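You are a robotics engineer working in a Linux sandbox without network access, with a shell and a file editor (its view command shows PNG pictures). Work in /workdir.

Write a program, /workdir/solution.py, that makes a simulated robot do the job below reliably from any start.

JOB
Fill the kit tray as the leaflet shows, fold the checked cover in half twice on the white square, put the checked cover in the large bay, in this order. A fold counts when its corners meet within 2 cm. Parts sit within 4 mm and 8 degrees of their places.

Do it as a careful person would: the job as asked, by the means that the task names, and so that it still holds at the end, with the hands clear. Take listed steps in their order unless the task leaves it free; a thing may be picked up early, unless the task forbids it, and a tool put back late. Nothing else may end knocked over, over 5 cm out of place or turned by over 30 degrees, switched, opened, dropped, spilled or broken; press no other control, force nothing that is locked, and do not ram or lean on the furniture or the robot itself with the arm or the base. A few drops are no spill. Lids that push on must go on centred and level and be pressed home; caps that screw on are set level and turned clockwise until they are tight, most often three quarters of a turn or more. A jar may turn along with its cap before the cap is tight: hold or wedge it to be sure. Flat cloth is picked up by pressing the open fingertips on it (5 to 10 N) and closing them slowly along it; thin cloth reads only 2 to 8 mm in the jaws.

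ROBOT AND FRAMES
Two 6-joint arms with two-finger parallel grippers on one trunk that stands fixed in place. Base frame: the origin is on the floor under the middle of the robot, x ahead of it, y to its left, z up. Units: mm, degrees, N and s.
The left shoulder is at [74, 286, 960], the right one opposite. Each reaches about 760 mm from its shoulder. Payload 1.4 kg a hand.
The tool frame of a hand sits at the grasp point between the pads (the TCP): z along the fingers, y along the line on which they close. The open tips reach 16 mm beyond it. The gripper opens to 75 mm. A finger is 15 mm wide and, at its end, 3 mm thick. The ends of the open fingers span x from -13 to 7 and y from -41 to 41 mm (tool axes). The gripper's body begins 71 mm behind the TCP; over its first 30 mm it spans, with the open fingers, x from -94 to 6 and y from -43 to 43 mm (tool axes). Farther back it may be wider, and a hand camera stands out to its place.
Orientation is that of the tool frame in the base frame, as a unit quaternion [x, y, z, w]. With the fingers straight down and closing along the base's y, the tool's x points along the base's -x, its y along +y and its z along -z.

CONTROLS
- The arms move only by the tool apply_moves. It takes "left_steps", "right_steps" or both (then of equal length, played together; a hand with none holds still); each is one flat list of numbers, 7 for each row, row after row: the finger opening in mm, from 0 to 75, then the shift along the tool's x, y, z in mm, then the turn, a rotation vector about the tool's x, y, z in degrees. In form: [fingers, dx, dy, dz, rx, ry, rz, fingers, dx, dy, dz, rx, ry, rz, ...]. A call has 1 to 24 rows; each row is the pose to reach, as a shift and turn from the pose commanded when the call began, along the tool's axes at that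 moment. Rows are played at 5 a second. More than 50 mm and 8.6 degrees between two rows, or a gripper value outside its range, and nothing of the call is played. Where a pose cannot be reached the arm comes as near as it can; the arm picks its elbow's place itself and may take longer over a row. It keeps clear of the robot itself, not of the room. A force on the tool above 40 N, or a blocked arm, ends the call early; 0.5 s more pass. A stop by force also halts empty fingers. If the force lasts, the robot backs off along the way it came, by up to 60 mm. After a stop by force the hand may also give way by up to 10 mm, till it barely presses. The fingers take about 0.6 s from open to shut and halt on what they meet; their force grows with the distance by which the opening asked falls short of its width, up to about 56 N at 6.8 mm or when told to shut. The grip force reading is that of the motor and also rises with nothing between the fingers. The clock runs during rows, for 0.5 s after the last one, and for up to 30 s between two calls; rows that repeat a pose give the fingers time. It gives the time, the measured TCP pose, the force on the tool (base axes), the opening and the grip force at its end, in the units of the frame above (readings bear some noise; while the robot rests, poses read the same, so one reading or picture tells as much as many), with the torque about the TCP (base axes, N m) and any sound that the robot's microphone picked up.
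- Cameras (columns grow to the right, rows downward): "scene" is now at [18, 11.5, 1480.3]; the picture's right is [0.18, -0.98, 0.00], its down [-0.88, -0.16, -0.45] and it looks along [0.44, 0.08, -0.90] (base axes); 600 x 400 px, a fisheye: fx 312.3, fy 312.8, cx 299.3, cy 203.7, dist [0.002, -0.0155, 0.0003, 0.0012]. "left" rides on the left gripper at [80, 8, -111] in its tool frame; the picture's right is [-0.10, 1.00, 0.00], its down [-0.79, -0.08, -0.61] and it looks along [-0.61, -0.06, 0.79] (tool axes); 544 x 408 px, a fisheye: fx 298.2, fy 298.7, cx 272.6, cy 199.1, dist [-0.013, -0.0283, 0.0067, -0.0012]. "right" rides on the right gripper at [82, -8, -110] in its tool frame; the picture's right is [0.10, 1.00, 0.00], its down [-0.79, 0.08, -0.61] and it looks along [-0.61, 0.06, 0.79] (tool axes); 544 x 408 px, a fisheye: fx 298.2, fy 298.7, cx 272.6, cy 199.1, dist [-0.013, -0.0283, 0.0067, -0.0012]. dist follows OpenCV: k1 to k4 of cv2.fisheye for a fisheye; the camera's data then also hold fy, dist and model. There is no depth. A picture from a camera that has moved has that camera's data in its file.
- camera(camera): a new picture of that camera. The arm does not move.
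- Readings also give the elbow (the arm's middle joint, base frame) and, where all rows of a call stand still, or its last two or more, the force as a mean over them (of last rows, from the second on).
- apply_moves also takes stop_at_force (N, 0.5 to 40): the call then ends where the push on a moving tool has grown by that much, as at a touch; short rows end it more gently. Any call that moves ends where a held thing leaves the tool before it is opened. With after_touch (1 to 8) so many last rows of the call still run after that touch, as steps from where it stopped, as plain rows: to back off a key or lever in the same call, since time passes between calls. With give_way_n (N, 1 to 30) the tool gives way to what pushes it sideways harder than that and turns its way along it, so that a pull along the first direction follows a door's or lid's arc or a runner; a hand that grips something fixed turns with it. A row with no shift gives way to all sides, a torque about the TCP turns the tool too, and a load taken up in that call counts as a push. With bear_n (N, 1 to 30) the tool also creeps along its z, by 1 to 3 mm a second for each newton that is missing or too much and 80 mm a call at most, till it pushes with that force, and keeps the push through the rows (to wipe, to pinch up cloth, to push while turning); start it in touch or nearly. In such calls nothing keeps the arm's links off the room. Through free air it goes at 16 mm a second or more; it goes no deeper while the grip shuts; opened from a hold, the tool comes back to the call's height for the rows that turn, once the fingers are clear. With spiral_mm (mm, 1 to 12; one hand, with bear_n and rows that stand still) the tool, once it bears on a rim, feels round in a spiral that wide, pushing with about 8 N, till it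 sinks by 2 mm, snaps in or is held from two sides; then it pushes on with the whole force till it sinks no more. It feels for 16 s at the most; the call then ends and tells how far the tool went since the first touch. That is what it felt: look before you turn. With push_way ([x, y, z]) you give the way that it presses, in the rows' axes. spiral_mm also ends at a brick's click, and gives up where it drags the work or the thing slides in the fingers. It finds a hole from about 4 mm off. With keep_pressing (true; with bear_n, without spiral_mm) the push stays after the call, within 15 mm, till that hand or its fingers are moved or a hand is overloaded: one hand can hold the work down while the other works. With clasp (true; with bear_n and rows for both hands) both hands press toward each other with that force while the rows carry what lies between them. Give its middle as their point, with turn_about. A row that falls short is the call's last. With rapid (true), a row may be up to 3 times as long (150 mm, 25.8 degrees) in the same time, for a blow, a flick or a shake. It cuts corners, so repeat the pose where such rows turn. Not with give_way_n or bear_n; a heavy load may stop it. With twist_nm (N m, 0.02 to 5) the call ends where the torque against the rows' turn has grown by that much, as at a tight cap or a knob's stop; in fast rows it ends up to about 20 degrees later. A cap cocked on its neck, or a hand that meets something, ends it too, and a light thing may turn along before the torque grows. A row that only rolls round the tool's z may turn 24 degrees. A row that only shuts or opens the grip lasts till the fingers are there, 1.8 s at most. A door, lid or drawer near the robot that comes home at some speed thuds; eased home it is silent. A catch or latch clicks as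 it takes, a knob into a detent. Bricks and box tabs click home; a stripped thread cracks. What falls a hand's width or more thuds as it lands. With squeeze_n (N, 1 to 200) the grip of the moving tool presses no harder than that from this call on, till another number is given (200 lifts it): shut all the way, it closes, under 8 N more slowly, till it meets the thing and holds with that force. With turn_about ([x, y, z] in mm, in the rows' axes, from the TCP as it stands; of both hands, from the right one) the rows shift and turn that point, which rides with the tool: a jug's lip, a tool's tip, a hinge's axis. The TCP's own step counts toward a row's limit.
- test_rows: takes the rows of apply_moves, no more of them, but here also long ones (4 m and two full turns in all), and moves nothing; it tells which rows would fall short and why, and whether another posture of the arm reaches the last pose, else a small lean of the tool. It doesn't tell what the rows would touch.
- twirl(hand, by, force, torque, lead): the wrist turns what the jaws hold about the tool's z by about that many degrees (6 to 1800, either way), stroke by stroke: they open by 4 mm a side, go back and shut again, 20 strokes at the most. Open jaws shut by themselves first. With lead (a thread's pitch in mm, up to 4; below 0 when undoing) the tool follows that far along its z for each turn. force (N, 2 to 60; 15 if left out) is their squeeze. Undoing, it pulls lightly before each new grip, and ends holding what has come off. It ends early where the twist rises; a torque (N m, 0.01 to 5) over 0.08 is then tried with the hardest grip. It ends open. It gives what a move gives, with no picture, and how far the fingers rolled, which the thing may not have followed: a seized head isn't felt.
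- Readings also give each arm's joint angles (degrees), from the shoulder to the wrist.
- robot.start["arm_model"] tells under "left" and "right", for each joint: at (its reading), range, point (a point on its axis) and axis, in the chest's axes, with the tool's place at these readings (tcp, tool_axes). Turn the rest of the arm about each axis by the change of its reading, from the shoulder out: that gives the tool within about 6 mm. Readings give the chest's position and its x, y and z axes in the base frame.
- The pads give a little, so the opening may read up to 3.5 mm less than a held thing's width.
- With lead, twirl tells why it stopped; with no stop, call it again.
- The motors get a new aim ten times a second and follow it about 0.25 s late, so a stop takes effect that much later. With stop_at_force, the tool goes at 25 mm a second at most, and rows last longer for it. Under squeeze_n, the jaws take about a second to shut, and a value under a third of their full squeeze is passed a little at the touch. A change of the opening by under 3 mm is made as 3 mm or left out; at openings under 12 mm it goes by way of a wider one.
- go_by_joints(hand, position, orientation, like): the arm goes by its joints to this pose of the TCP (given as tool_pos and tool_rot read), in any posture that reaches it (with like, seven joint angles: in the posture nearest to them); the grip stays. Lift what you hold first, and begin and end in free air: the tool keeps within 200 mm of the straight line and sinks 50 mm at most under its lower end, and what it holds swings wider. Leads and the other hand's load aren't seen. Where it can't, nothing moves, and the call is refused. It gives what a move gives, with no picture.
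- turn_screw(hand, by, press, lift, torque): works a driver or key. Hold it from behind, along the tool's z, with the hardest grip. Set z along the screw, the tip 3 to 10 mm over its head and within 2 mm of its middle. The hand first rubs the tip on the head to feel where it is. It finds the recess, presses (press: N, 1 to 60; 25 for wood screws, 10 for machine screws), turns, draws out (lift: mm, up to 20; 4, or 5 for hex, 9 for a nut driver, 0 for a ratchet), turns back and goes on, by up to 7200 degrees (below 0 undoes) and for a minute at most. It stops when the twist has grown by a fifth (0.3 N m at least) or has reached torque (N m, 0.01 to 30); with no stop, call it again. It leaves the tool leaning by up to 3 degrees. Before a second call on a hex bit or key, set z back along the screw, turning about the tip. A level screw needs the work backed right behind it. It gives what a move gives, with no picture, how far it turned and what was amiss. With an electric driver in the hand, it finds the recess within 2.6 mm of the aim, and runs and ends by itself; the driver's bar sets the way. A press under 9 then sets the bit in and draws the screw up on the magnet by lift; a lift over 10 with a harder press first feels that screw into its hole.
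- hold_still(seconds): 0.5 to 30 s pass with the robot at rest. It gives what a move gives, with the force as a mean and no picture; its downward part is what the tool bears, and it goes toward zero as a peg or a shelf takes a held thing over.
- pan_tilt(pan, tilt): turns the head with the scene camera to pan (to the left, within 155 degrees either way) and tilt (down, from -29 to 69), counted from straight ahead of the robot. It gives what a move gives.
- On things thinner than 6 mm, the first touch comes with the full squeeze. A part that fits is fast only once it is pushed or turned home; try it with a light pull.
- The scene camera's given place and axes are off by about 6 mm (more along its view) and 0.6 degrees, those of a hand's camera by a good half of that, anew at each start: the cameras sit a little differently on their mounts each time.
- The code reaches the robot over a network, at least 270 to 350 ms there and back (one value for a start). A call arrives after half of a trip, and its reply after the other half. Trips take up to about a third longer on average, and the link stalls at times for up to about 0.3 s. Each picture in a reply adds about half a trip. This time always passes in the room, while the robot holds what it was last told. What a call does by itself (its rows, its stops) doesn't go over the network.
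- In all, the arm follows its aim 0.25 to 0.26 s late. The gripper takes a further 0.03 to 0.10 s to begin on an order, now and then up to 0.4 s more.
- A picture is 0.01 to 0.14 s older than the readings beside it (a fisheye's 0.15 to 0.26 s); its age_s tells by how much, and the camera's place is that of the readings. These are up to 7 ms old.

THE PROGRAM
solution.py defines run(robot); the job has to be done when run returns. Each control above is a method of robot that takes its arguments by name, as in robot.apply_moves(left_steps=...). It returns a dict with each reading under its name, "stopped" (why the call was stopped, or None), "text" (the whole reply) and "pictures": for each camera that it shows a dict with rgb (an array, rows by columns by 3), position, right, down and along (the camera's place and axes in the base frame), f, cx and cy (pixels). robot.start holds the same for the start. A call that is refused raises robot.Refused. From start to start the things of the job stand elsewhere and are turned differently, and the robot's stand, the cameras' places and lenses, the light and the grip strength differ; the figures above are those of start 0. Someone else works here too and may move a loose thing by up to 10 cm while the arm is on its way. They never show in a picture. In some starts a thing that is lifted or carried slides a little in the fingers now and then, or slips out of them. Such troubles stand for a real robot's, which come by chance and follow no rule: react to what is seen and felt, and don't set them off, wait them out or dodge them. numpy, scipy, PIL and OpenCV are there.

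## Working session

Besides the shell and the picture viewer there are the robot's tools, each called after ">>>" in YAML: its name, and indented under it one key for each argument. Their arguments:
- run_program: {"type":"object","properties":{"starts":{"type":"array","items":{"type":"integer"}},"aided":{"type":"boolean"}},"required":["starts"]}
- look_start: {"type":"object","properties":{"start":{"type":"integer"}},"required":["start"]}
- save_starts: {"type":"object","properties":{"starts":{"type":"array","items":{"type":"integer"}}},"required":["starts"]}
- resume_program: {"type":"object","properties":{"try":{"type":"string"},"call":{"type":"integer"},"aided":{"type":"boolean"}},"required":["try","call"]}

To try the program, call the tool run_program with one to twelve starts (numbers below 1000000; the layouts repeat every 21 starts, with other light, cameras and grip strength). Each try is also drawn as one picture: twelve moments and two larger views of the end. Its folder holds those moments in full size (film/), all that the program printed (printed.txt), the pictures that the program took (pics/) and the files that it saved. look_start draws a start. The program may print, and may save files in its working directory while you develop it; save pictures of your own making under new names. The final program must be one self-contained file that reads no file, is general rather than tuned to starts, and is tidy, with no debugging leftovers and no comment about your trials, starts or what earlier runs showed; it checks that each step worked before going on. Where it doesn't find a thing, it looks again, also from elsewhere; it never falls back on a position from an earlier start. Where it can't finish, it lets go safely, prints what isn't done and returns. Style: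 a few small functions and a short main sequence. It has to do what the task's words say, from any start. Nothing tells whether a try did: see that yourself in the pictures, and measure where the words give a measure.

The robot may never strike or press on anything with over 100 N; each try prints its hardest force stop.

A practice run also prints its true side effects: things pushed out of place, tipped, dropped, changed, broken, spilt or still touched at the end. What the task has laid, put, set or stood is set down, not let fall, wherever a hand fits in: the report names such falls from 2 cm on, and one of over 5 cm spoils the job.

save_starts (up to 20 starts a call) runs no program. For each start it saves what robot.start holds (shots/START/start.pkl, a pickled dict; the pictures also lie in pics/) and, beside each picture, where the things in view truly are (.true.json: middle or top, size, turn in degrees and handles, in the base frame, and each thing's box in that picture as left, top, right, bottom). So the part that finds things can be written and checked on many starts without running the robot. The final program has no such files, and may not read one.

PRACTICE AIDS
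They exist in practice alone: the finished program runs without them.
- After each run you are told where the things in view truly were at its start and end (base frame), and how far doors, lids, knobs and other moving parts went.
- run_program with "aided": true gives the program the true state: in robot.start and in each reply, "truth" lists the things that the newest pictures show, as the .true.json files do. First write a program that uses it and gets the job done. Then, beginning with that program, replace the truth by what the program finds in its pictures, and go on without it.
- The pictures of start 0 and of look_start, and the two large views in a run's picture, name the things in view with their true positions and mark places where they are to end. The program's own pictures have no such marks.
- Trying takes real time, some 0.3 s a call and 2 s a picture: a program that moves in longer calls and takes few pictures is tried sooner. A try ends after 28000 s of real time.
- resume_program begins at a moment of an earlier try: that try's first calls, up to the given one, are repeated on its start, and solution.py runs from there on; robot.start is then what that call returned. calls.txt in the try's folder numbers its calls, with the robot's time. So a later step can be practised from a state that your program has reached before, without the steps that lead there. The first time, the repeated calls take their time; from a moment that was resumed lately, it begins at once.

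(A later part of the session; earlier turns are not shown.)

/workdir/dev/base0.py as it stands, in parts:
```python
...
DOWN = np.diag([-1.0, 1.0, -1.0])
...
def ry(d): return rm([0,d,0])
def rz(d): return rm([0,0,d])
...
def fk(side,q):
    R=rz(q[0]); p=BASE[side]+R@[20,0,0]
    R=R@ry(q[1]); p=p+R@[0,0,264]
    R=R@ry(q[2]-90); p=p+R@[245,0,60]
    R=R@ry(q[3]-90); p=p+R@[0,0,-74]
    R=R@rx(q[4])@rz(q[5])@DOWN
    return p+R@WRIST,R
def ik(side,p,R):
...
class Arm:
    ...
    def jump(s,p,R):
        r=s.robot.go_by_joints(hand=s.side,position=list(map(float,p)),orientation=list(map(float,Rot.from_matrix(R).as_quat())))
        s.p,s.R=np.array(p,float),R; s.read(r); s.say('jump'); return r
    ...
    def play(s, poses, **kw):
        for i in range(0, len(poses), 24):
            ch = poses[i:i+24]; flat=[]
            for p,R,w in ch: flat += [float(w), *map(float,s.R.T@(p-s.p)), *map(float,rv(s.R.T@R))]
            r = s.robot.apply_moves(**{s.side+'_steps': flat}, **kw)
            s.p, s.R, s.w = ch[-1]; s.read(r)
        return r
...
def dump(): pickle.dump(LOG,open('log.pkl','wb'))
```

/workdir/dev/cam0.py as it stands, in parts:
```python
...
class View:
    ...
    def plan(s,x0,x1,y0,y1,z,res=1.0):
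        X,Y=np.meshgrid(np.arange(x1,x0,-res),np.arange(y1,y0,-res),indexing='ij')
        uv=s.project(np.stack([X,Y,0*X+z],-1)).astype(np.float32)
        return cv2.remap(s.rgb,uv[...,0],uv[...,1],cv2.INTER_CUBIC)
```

View /workdir/m.png

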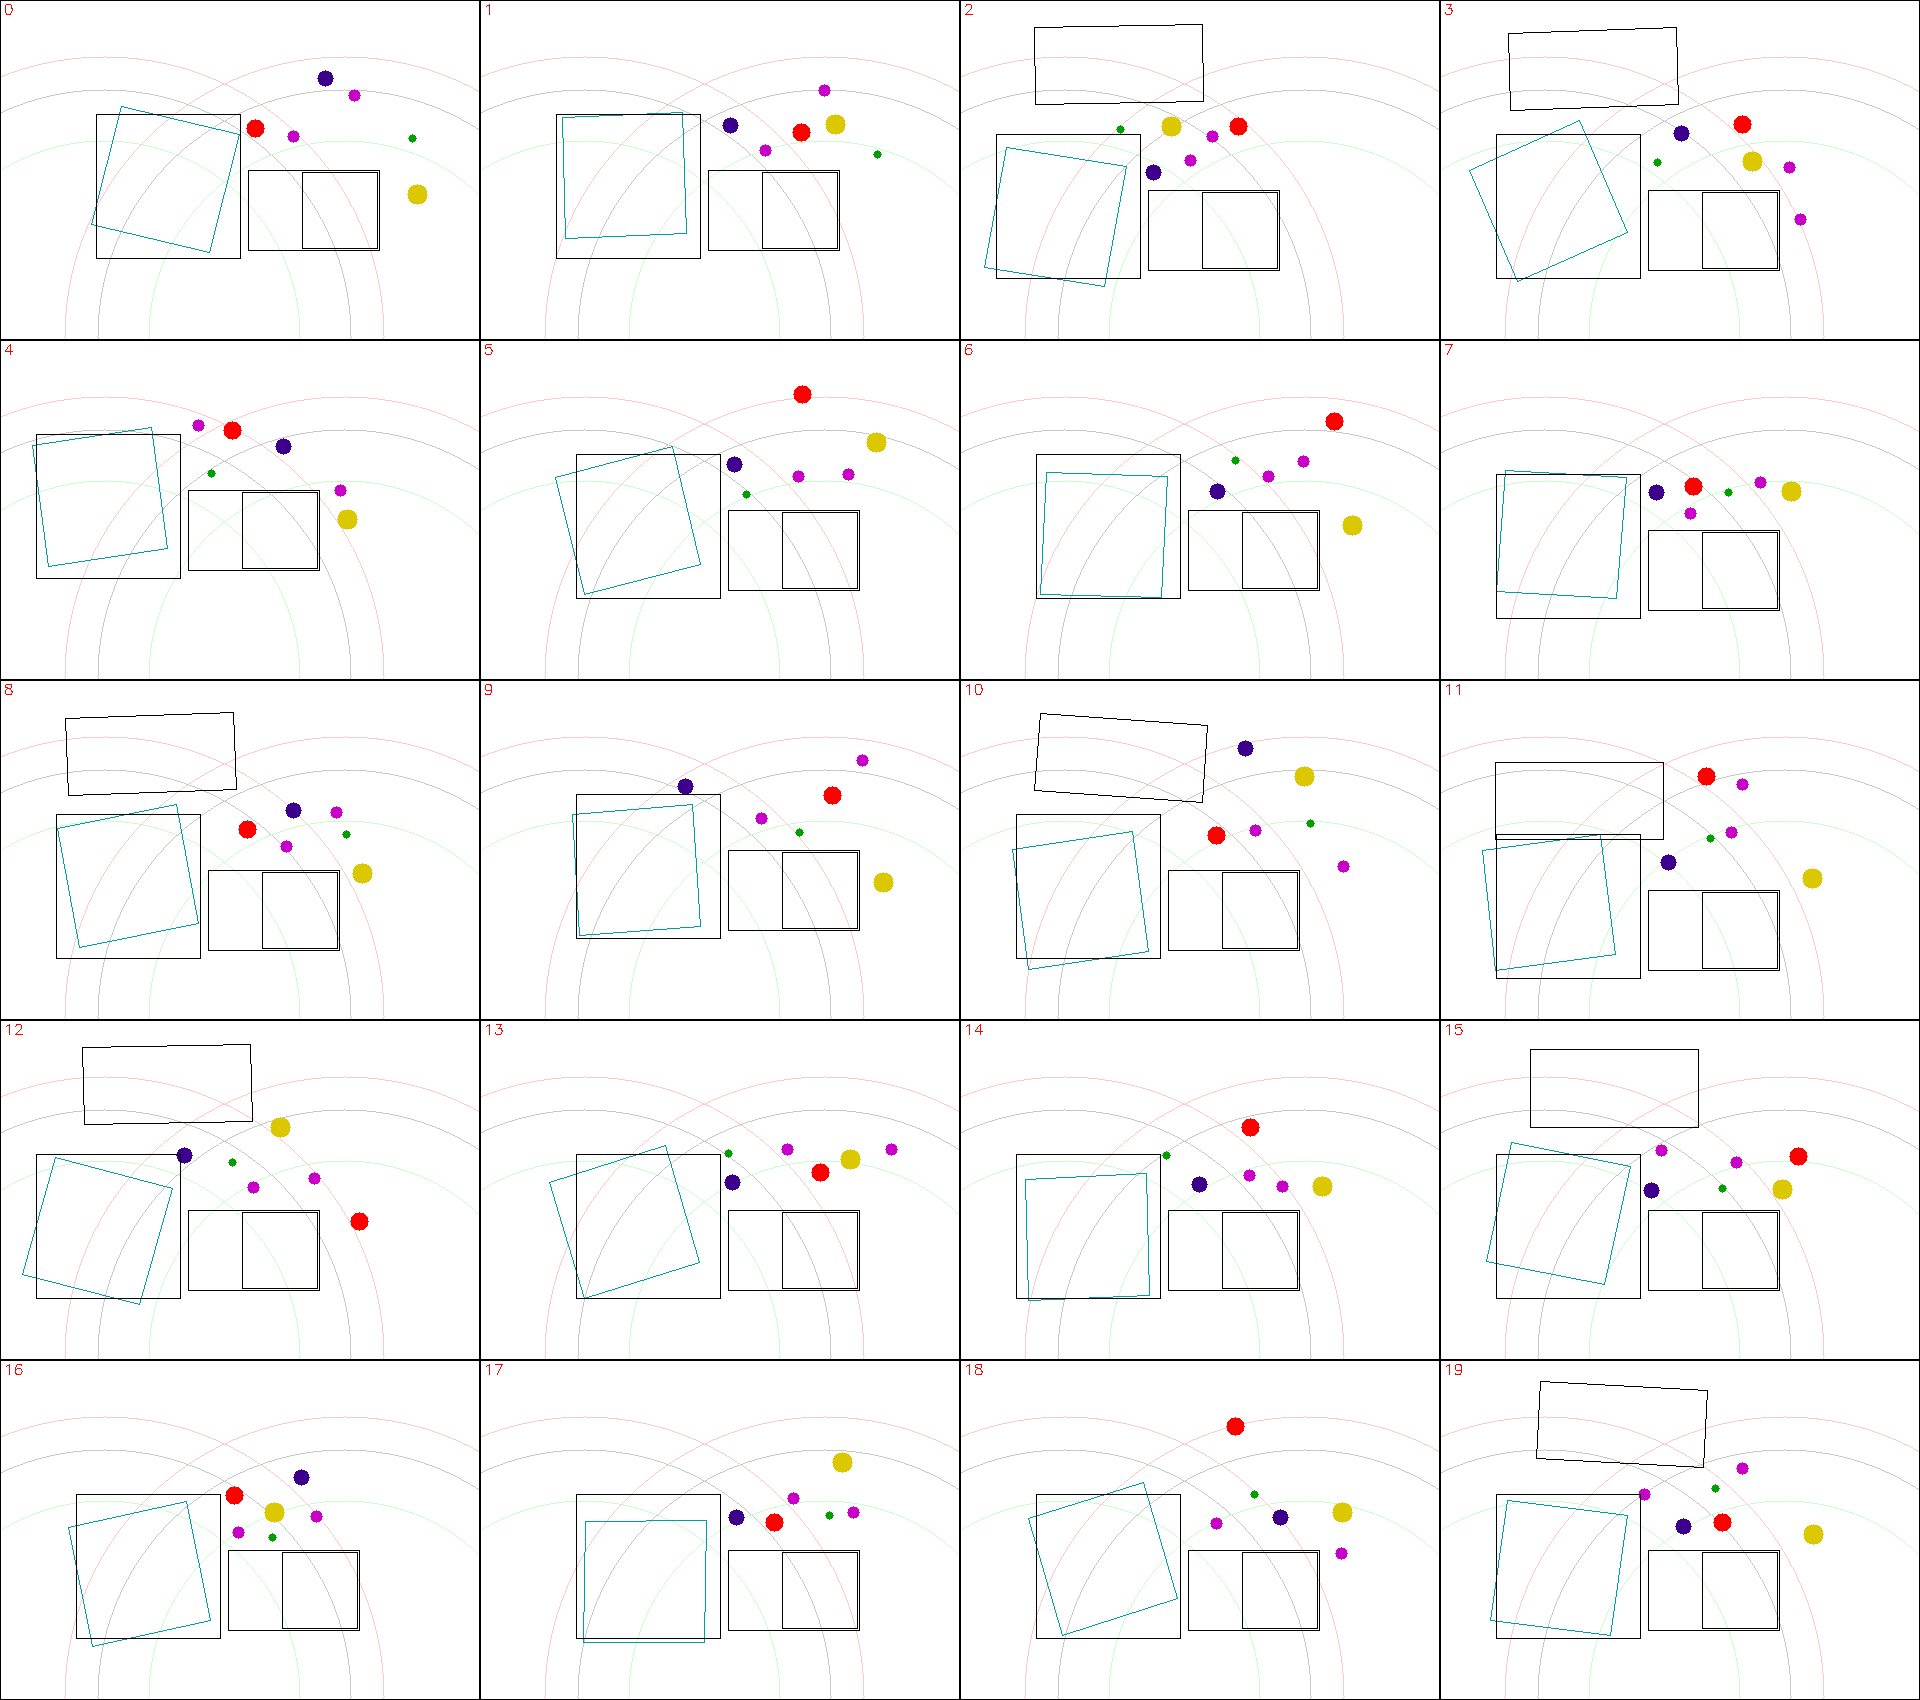

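```bash
cd /workdir && cat dev/base0.py > solution.py && cat >> solution.py <<'E'
def run(robot):
    L, R = Arm(robot,'left'), Arm(robot,'right')
    L.jump([300,520,1000], DOWN)
    rng=np.random.default_rng(0); data=[]
    def exact(A): 
        q=ik(A.side,A.mp,A.mR); return A.q
    for A,p,yaw,th in ((R,[380,-60,870],35,20),(R,[330,-300,870],0,10),(R,[640,-300,870],0,35)):
        R0=rz(yaw)@ry(-th)@DOWN; A.jump(p,R0); q0=ik(A.side,np.array(p,float),R0); qc=q0.copy()
        def cmd(qs):
            nonlocal qc
            out=[]
            for q in qs:
                n=1
                out.append((*fk(A.side,q),75)); 
            A.play(out,rapid=True); qc=qs[-1]
        for it in range(60):
            s=rng.choice([-1,1],6); kind=it%3
            # long approach from one side
            a=q0-s*3.0
            cmd([(qc+a)/2,a,a]); qa=A.q.copy(); b=q0+s*rng.uniform(.5,1.5,6)
            cmd([a+(b-a)*k/4 for k in (1,2,3,4,4)]); qb=A.q.copy(); mb=(A.mp.copy(),A.mR.copy())
            cmd([b]); qb2=A.q.copy()
            mid=qb2-np.array([0,0,.4,-.2,0,0])
            cmd([mid,mid]); qm=A.q.copy()
            s2=rng.choice([-1,1],6); d=s2*rng.uniform(.5,2.2,6)*np.array([.5,1.6,1.2,1,.8,.8])
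            if kind==0: cmd([mid+d]*4)
            elif kind==1: cmd([mid+d*1.3,mid,mid])
            else: cmd([mid+d,mid+d,mid,mid])
            data.append(dict(p=p,s=s,b=b,qb=qb,qb2=qb2,mid=mid,qm=qm,d=d*(1.3 if kind==1 else 1),kind=kind,qe=A.q.copy()))
    pickle.dump(data,open('log.pkl','wb')); print(R.last['t'])
E
```

```text
(no output)
```

>>> run_program:
  starts: [3]
  aided: true

```text
start 3: the program ran to its end; ended at 1279 s after 904 calls; force stops 0; side effects: none; picture: runs/010_start3/film.png
truly, at the start (base frame, mm): thread spool middle [481.0, -314.0, 768.0], turned 117.0 degrees; thread spool middle [351.0, -341.0, 768.0], turned -93.0 degrees; braid reel middle [497.0, -222.0, 760.0], turned -147.0 degrees; needle tube middle [494.0, 17.0, 769.0], turned -82.0 degrees; button tin middle [566.0, -44.0, 760.0], turned 125.0 degrees; pincushion middle [588.0, -196.0, 763.0], turned -35.0 degrees; checked cover middle [403.0, 288.0, 741.0], its own corners [[196.0, 367.0, 741.0], [320.0, 92.0, 742.0], [599.0, 211.0, 741.0], [475.0, 487.0, 741.0]], 100% lying open; white square top [385.0, 240.0, 740.0], turned -90.0 degrees; large bay top [325.0, -190.0, 745.0], turned -90.0 degrees; kit tray middle [325.0, -125.0, 758.0], turned -90.0 degrees; leaflet middle [727.0, 176.0, 873.0], turned -88.0 degrees
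truly, at the end (base frame, mm): thread spool middle [481.0, -314.0, 768.0], turned 117.0 degrees; thread spool middle [351.0, -341.0, 768.0], turned -93.0 degrees; braid reel middle [497.0, -222.0, 760.0], turned -147.0 degrees; needle tube middle [494.0, 17.0, 769.0], turned -82.0 degrees; button tin middle [566.0, -44.0, 760.0], turned 125.0 degrees; pincushion middle [588.0, -196.0, 763.0], turned -35.0 degrees; checked cover middle [403.0, 288.0, 741.0], its own corners [[196.0, 367.0, 741.0], [320.0, 92.0, 742.0], [599.0, 211.0, 741.0], [475.0, 487.0, 741.0]], 100% lying open; white square top [385.0, 240.0, 740.0], turned -90.0 degrees; large bay top [325.0, -190.0, 745.0], turned -90.0 degrees; kit tray middle [325.0, -125.0, 758.0], turned -90.0 degrees
l jump t 1.7 [ 300.  520. 1000.] err [-2.4 -2.1  1. ] [0.8 0.  2.7] F [-1.5, -0.7, -1.0] dq [-0.1 -0.9  1.1 -0.7  0.7  2.9] w 75.0 
r jump t 3.5 [380. -60. 870.] err [-1.8  0.9  8.5] [-0.   0.1  2.1] F [-0.1, 0.6, 0.6] dq [ 0.2 -0.7 -1.   1.9  0.7  1.7] w 75.0 
r jump t 428.7 [ 330. -300.  870.] err [ 5.2 -0.5 -1.8] [-0.3 -0.1 -0.6] F [1.1, 0.7, 0.6] dq [ 0.1  1.2 -0.9 -0.4 -0.4 -0.6] w 75.0 
r jump t 853.8 [ 640. -300.  870.] err [-3.2  1.2  3.3] [-0.5  0.1 -0.2] F [-5.0, 0.0, -0.8] dq [ 0.3 -1.   1.1 -0.  -0.8 -0.1] w 75.0 
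1279.0
```

```bash
cd /workdir && python3 -c "import matplotlib; print(matplotlib.__version__)"; cat > dev/plot.py <<'E'
import numpy as np, cv2
COL=[(0,0,220),(0,150,0),(220,0,0),(0,150,200),(160,0,160),(0,0,0)]
def plot(series,title='',w=320,h=240,xl=None,yl=None,line=False):
    im=np.full((h,w,3),255,np.uint8)
    X=np.concatenate([np.ravel(s[0]) for s in series]); Y=np.concatenate([np.ravel(s[1]) for s in series])
    xl=xl or (X.min(),X.max()); yl=yl or (Y.min(),Y.max())
    px=lambda x:int(30+(x-xl[0])/(xl[1]-xl[0]+1e-9)*(w-40)); py=lambda y:int(h-18-(y-yl[0])/(yl[1]-yl[0]+1e-9)*(h-36))
    for lim,ax in((xl,0),(yl,1)):
        st=10**np.floor(np.log10((lim[1]-lim[0]+1e-9)/3)); st*=[1,2,5][int((lim[1]-lim[0])/st>8)+int((lim[1]-lim[0])/st>16)]
        for v in np.arange(np.ceil(lim[0]/st),np.floor(lim[1]/st)+1)*st:
            c=(150,)*3 if abs(v)<1e-9 else (225,)*3
            if ax==0: cv2.line(im,(px(v),18),(px(v),h-18),c,1); cv2.putText(im,'%g'%round(v,4),(px(v)-8,h-4),0,.33,(0,0,0),1)
            else: cv2.line(im,(30,py(v)),(w-10,py(v)),c,1); cv2.putText(im,'%g'%round(v,4),(0,py(v)+3),0,.33,(0,0,0),1)
    for i,s in enumerate(series):
        pts=[(px(x),py(y)) for x,y in zip(s[0],s[1])]
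        for p in pts: cv2.circle(im,p,2,COL[i%6],-1)
        if line: cv2.polylines(im,[np.array(pts)],False,COL[i%6],1)
    cv2.putText(im,title,(32,12),0,.4,(0,0,0),1); return im
def grid(ims,cols,fn='/workdir/m.png'):
    ims=list(ims)
    while len(ims)%cols: ims.append(np.full_like(ims[0],255))
    cv2.imwrite(fn,np.vstack([np.hstack(ims[i:i+cols]) for i in range(0,len(ims),cols)]))
E
python3 - <<'E'
import sys,pickle; sys.path.insert(0,'/workdir/dev')
from plot import *
np.set_printoptions(precision=2,suppress=True,linewidth=200)
D=pickle.load(open('/workdir/runs/010_start3/log.pkl','rb'))
ims=[]
for k in range(3):
    d=D[k*60:k*60+60]; G=lambda n:np.array([e[n] for e in d])
    s,b,qb,qb2,mid,qm,dd,kind,qe=map(G,'s b qb qb2 mid qm d kind qe'.split())
    for sg in (1,-1):
        print(k,sg,'lag',np.array([(qb-b)[s[:,j]==sg,j].mean() for j in range(6)]),'sd',np.array([(qb-b)[s[:,j]==sg,j].std() for j in range(6)]),'later',np.array([(qb2-b)[s[:,j]==sg,j].mean() for j in range(6)]),'mid',np.array([(qm-qb2)[s[:,j]==sg,j].mean() for j in range(6)]))
    for j in range(6):
        ims.append(plot([((mid+dd-qm)[kind==c,j],(qe-qm)[kind==c,j]) for c in range(3)],f'pose{k} j{j}'))
grid(ims,6)
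E
```

```text
0 1 lag [-0.4  -1.15 -0.75 -0.85 -0.88 -0.87] sd [0.17 0.21 0.3  0.23 0.14 0.21] later [-0.38 -1.12 -0.71 -0.77 -0.8  -0.81] mid [-0.07 -0.07 -0.01  0.02 -0.14 -0.06]
0 -1 lag [0.45 1.61 1.02 0.92 0.97 0.84] sd [0.17 0.29 0.36 0.25 0.14 0.19] later [0.44 1.58 0.98 0.82 0.89 0.77] mid [ 0.13  0.1  -0.01  0.04  0.1   0.05]
1 1 lag [-0.59 -0.92 -0.73 -0.86 -0.84 -0.77] sd [0.16 0.19 0.2  0.21 0.13 0.17] later [-0.57 -0.89 -0.68 -0.78 -0.78 -0.68] mid [-0.17 -0.04 -0.03 -0.02 -0.11 -0.05]
1 -1 lag [0.41 1.16 1.11 0.81 0.9  0.94] sd [0.18 0.17 0.24 0.17 0.1  0.18] later [0.4  1.13 1.07 0.76 0.84 0.85] mid [0.04 0.07 0.01 0.02 0.12 0.08]
2 1 lag [-0.37 -1.66 -0.3  -1.22 -0.85 -0.8 ] sd [0.12 0.37 0.72 0.42 0.14 0.12] later [-0.35 -1.64 -0.26 -1.15 -0.77 -0.73] mid [-0.08 -0.08  0.11  0.03 -0.1  -0.06]
2 -1 lag [0.35 1.83 1.45 0.95 0.93 0.96] sd [0.1  0.44 0.69 0.4  0.16 0.1 ] later [0.34 1.8  1.41 0.85 0.85 0.9 ] mid [ 0.09  0.06 -0.09 -0.    0.11  0.06]Traceback (most recent call last):
  File "<string>", line 1, in <module>
    import matplotlib; print(matplotlib.__version__)
    ^^^^^^^^^^^^^^^^^
ModuleNotFoundError: No module named 'matplotlib'
```

View /workdir/m.png

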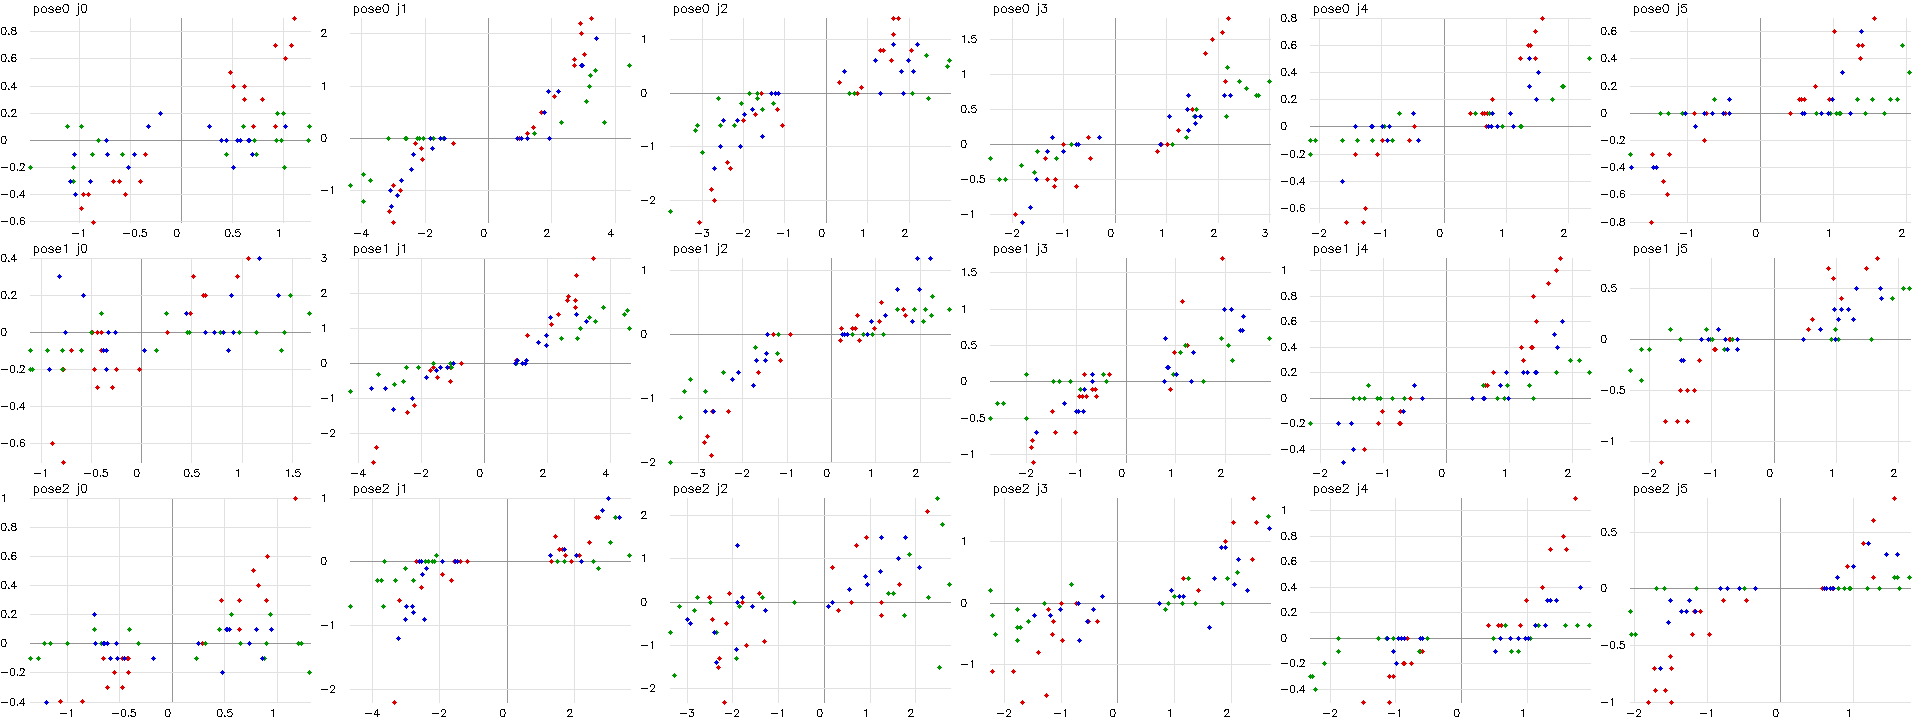

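```bash
cd /workdir && python3 - <<'E'
import sys,pickle; sys.path.insert(0,'/workdir/dev')
from plot import *
from base0 import fk,rv
np.set_printoptions(precision=2,suppress=True,linewidth=200)
D=pickle.load(open('/workdir/runs/010_start3/log.pkl','rb'))
ims=[]
for k in range(3):
    d=D[k*60:k*60+60]; G=lambda n:np.array([e[n] for e in d])
    s,b,qb,qb2,mid,qm,dd,kind,qe=map(G,'s b qb qb2 mid qm d kind qe'.split())
    for j in range(6):
        ims.append(plot([(np.arange(60)[s[:,j]==sg],(qb2-b)[s[:,j]==sg,j]) for sg in (1,-1)],f'pose{k} j{j}'))
    A=np.hstack([s,np.ones((60,1))]); X=np.linalg.lstsq(A,qb2-b,rcond=None)[0]; print(X); r=qb2-b-A@X; print('res',r.std(0)); print(np.corrcoef(r.T))
grid(ims,6)
E
```

```text
[[-0.42 -0.04  0.05 -0.04 -0.02 -0.  ]
 [ 0.02 -1.34  0.08 -0.06 -0.03  0.01]
 [ 0.02  0.   -0.87 -0.   -0.03 -0.03]
 [ 0.05  0.03  0.01 -0.79 -0.03 -0.05]
 [ 0.04  0.05 -0.02  0.02 -0.85 -0.03]
 [-0.01 -0.05  0.09 -0.09 -0.   -0.79]
 [ 0.03  0.23  0.12  0.04  0.05 -0.03]]
res [0.15 0.23 0.29 0.2  0.13 0.18]
[[ 1.    0.22 -0.31  0.12 -0.6  -0.81]
 [ 0.22  1.   -0.74  0.31 -0.22 -0.17]
 [-0.31 -0.74  1.   -0.66  0.19  0.21]
 [ 0.12  0.31 -0.66  1.   -0.06 -0.2 ]
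 [-0.6  -0.22  0.19 -0.06  1.    0.56]
 [-0.81 -0.17  0.21 -0.2   0.56  1.  ]]
[[-0.47 -0.01  0.01  0.01 -0.04 -0.  ]
 [-0.03 -1.01  0.03  0.03  0.    0.05]
 [-0.   -0.01 -0.87  0.   -0.04  0.01]
 [-0.    0.01  0.01 -0.77 -0.03  0.01]
 [ 0.   -0.02  0.01 -0.   -0.82  0.  ]
 [-0.02 -0.03  0.02 -0.   -0.01 -0.76]
 [-0.09  0.12  0.19 -0.01  0.02  0.08]]
res [0.15 0.18 0.21 0.19 0.1  0.17]
[[ 1.    0.02 -0.19  0.09 -0.47 -0.72]
 [ 0.02  1.   -0.58  0.08  0.06 -0.1 ]
 [-0.19 -0.58  1.   -0.7   0.16  0.34]
 [ 0.09  0.08 -0.7   1.   -0.12 -0.26]
 [-0.47  0.06  0.16 -0.12  1.    0.36]
 [-0.72 -0.1   0.34 -0.26  0.36  1.  ]]
[[-0.35 -0.06  0.02 -0.05 -0.02 -0.02]
 [ 0.   -1.71  0.07 -0.    0.03  0.  ]
 [ 0.    0.1  -0.85  0.02 -0.01  0.04]
 [ 0.01 -0.05  0.22 -0.99  0.01 -0.02]
 [ 0.   -0.07 -0.02 -0.01 -0.82  0.03]
 [ 0.01  0.04 -0.06  0.07 -0.03 -0.83]
 [-0.01  0.06  0.58 -0.18  0.05  0.08]]
res [0.1  0.38 0.64 0.41 0.14 0.11]
[[ 1.   -0.29  0.19 -0.2  -0.57 -0.51]
 [-0.29  1.   -0.56  0.48  0.21  0.07]
 [ 0.19 -0.56  1.   -0.86 -0.2   0.06]
 [-0.2   0.48 -0.86  1.    0.19 -0.06]
 [-0.57  0.21 -0.2   0.19  1.    0.39]
 [-0.51  0.07  0.06 -0.06  0.39  1.  ]]
```

View /workdir/m.png

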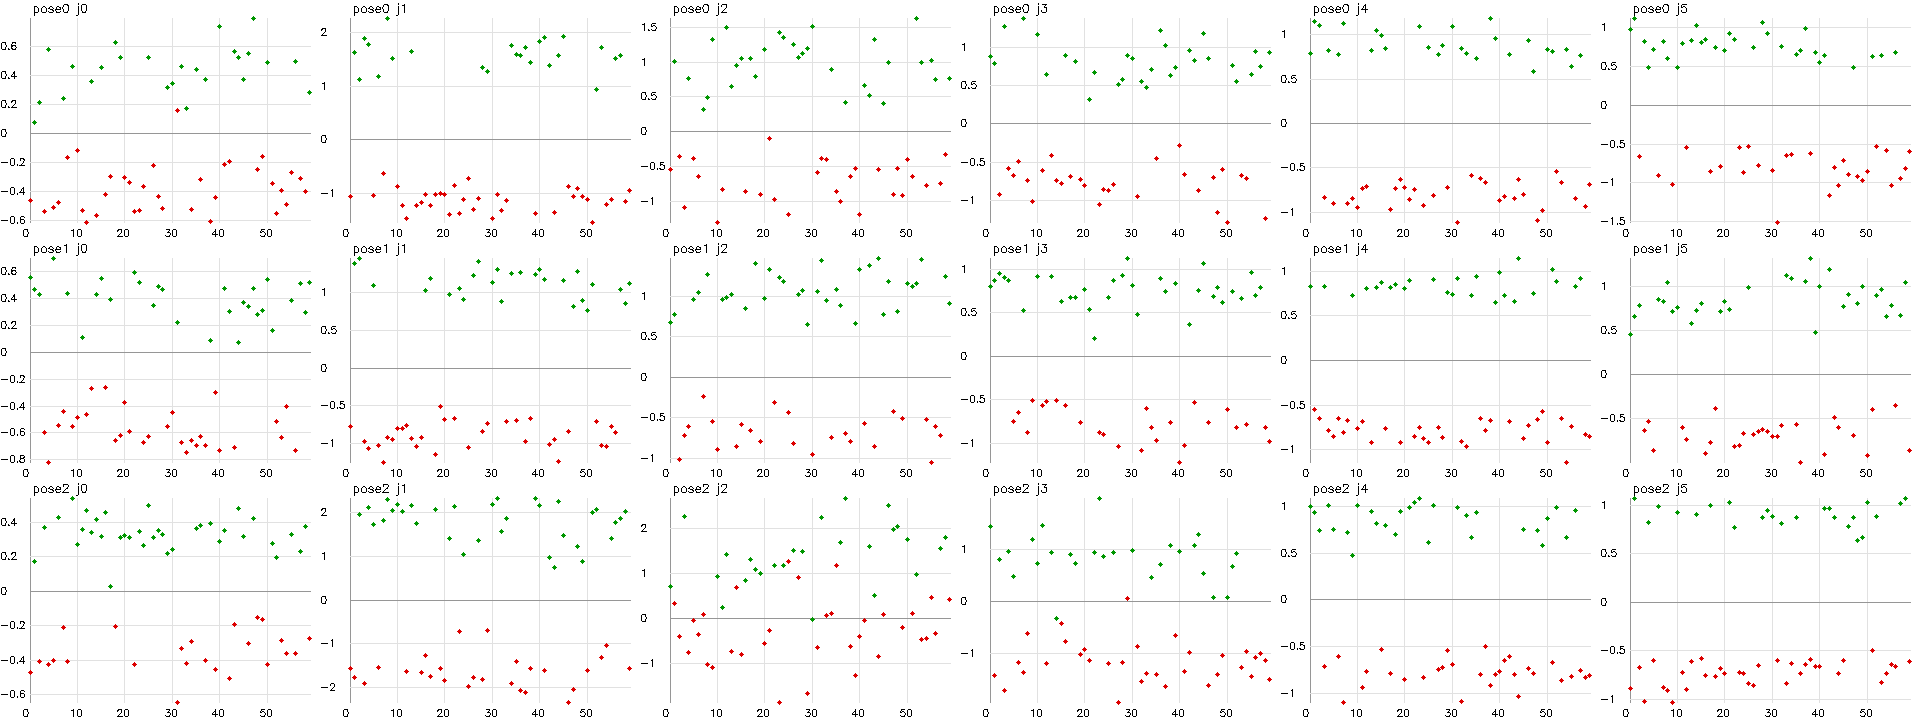

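```bash
cd /workdir && python3 - <<'E'
import sys,pickle; sys.path.insert(0,'/workdir/dev')
import numpy as np,cv2
out=pickle.load(open('dev/trayviews2.pkl','rb'))
print(len(out),out[0].keys()); print({k:v for k,v in out[0]['pic'].items() if k!='rgb'})
idx=[0,3,7,12,18,24,27,33,42]
ims=[np.ascontiguousarray(np.asarray(out[i]['pic']['rgb'])[::-1,::-1,::-1]) for i in idx]
cv2.imwrite('m.png',np.vstack([np.hstack(ims[i:i+3]) for i in (0,3,6)]))
E
```

```text
48 dict_keys(['tag', 'side', 'pic', 'truth', 'p', 'R', 'mp', 'mR', 'q', 'w', 'start', 'cp', 'cR', 'sc'])
{'position': array([273.8, -32.7, 969.2]), 'right': array([-0.0989,  0.995 , -0.0043]), 'down': array([0.7897, 0.0812, 0.6081]), 'along': array([ 0.6055,  0.0568, -0.7938]), 'f': 298.2, 'cx': 272.6, 'cy': 199.1, 'fy': 298.7, 'dist': array([-0.013 , -0.0283,  0.0067, -0.0012]), 'model': 'fisheye', 'age_s': 0.204}
```

View /workdir/m.png

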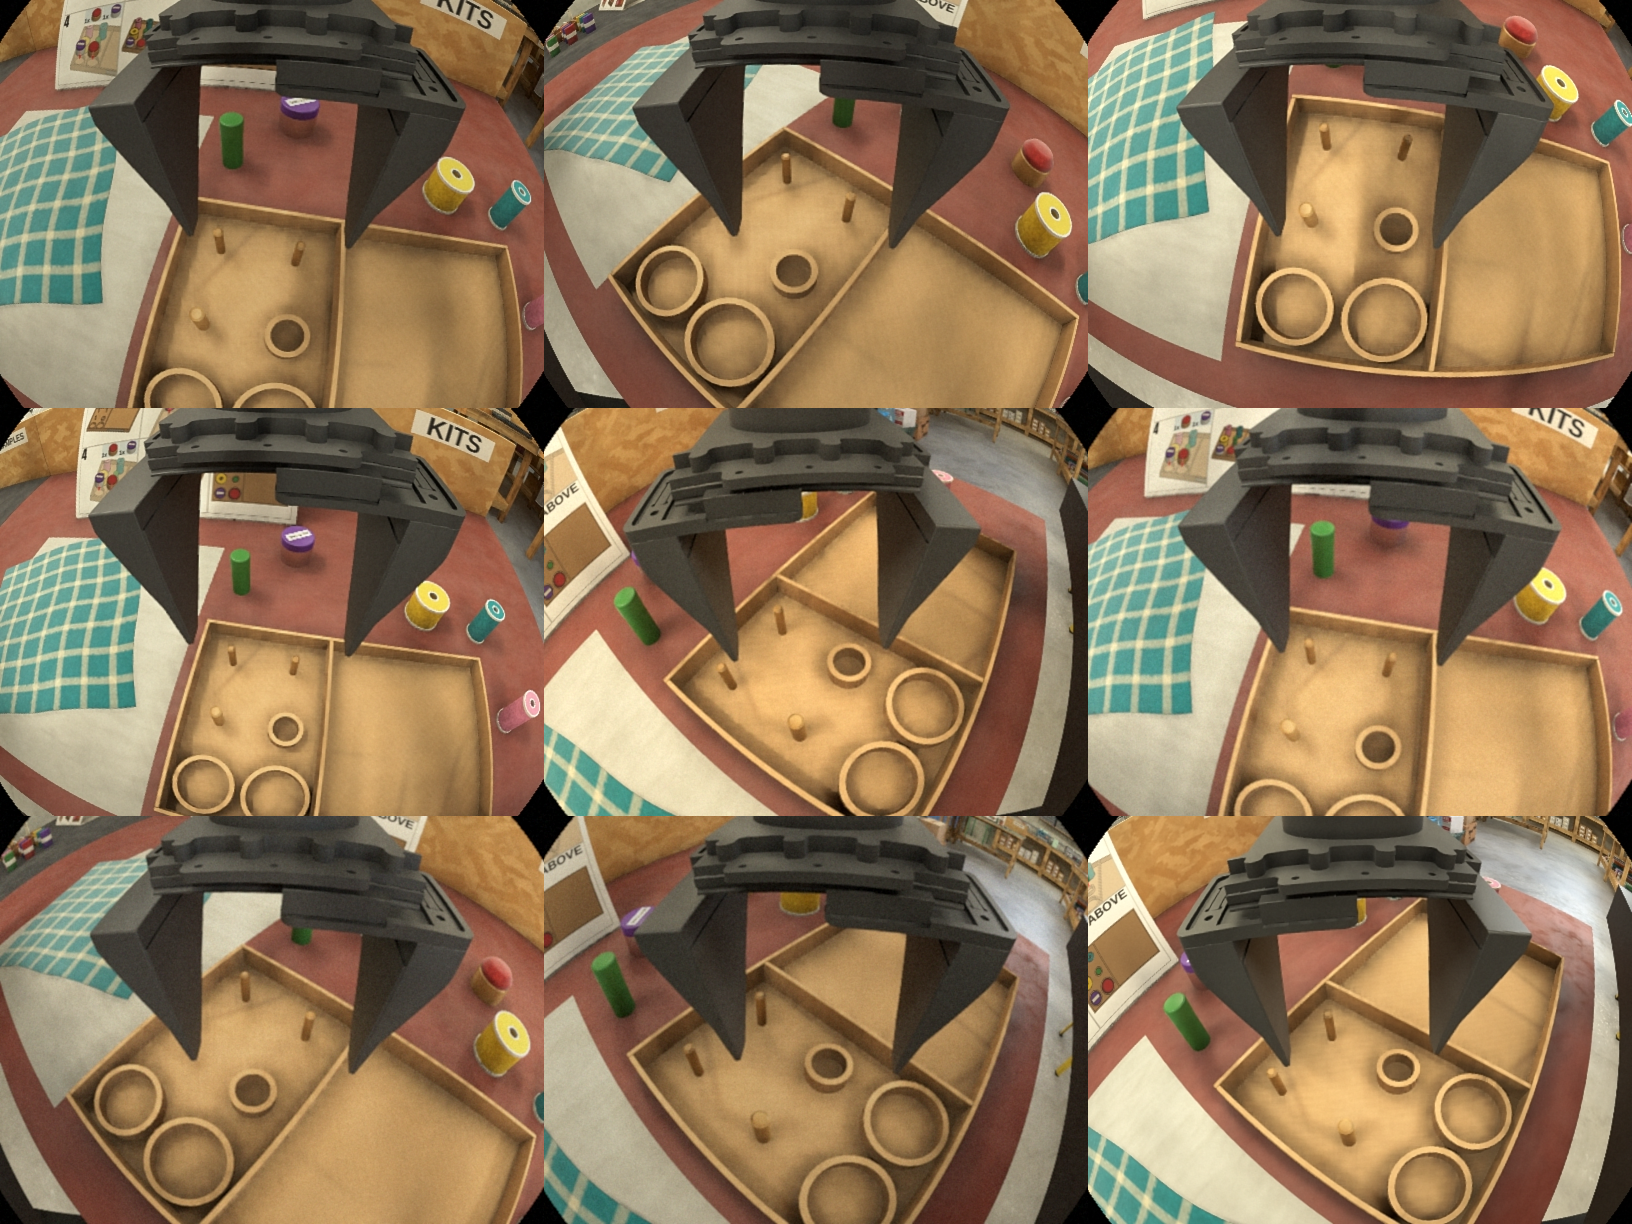

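```bash
cd /workdir && python3 - <<'E'
import sys,pickle; sys.path.insert(0,'/workdir/dev')
import numpy as np,cv2
from cam0 import View
ims=[]
for s in range(20):
    S=pickle.load(open(f'shots/{s}/start.pkl','rb')); v=View(S['pictures']['scene'])
    im=v.plan(100,900,-620,560,740,2.4)[...,::-1].copy(); cv2.putText(im,str(s),(3,14),0,.5,(0,255,255),1); ims.append(im)
cv2.imwrite('m.png',np.vstack([np.hstack(ims[i:i+4]) for i in range(0,20,4)]))
E
```

```text
(no output)
```

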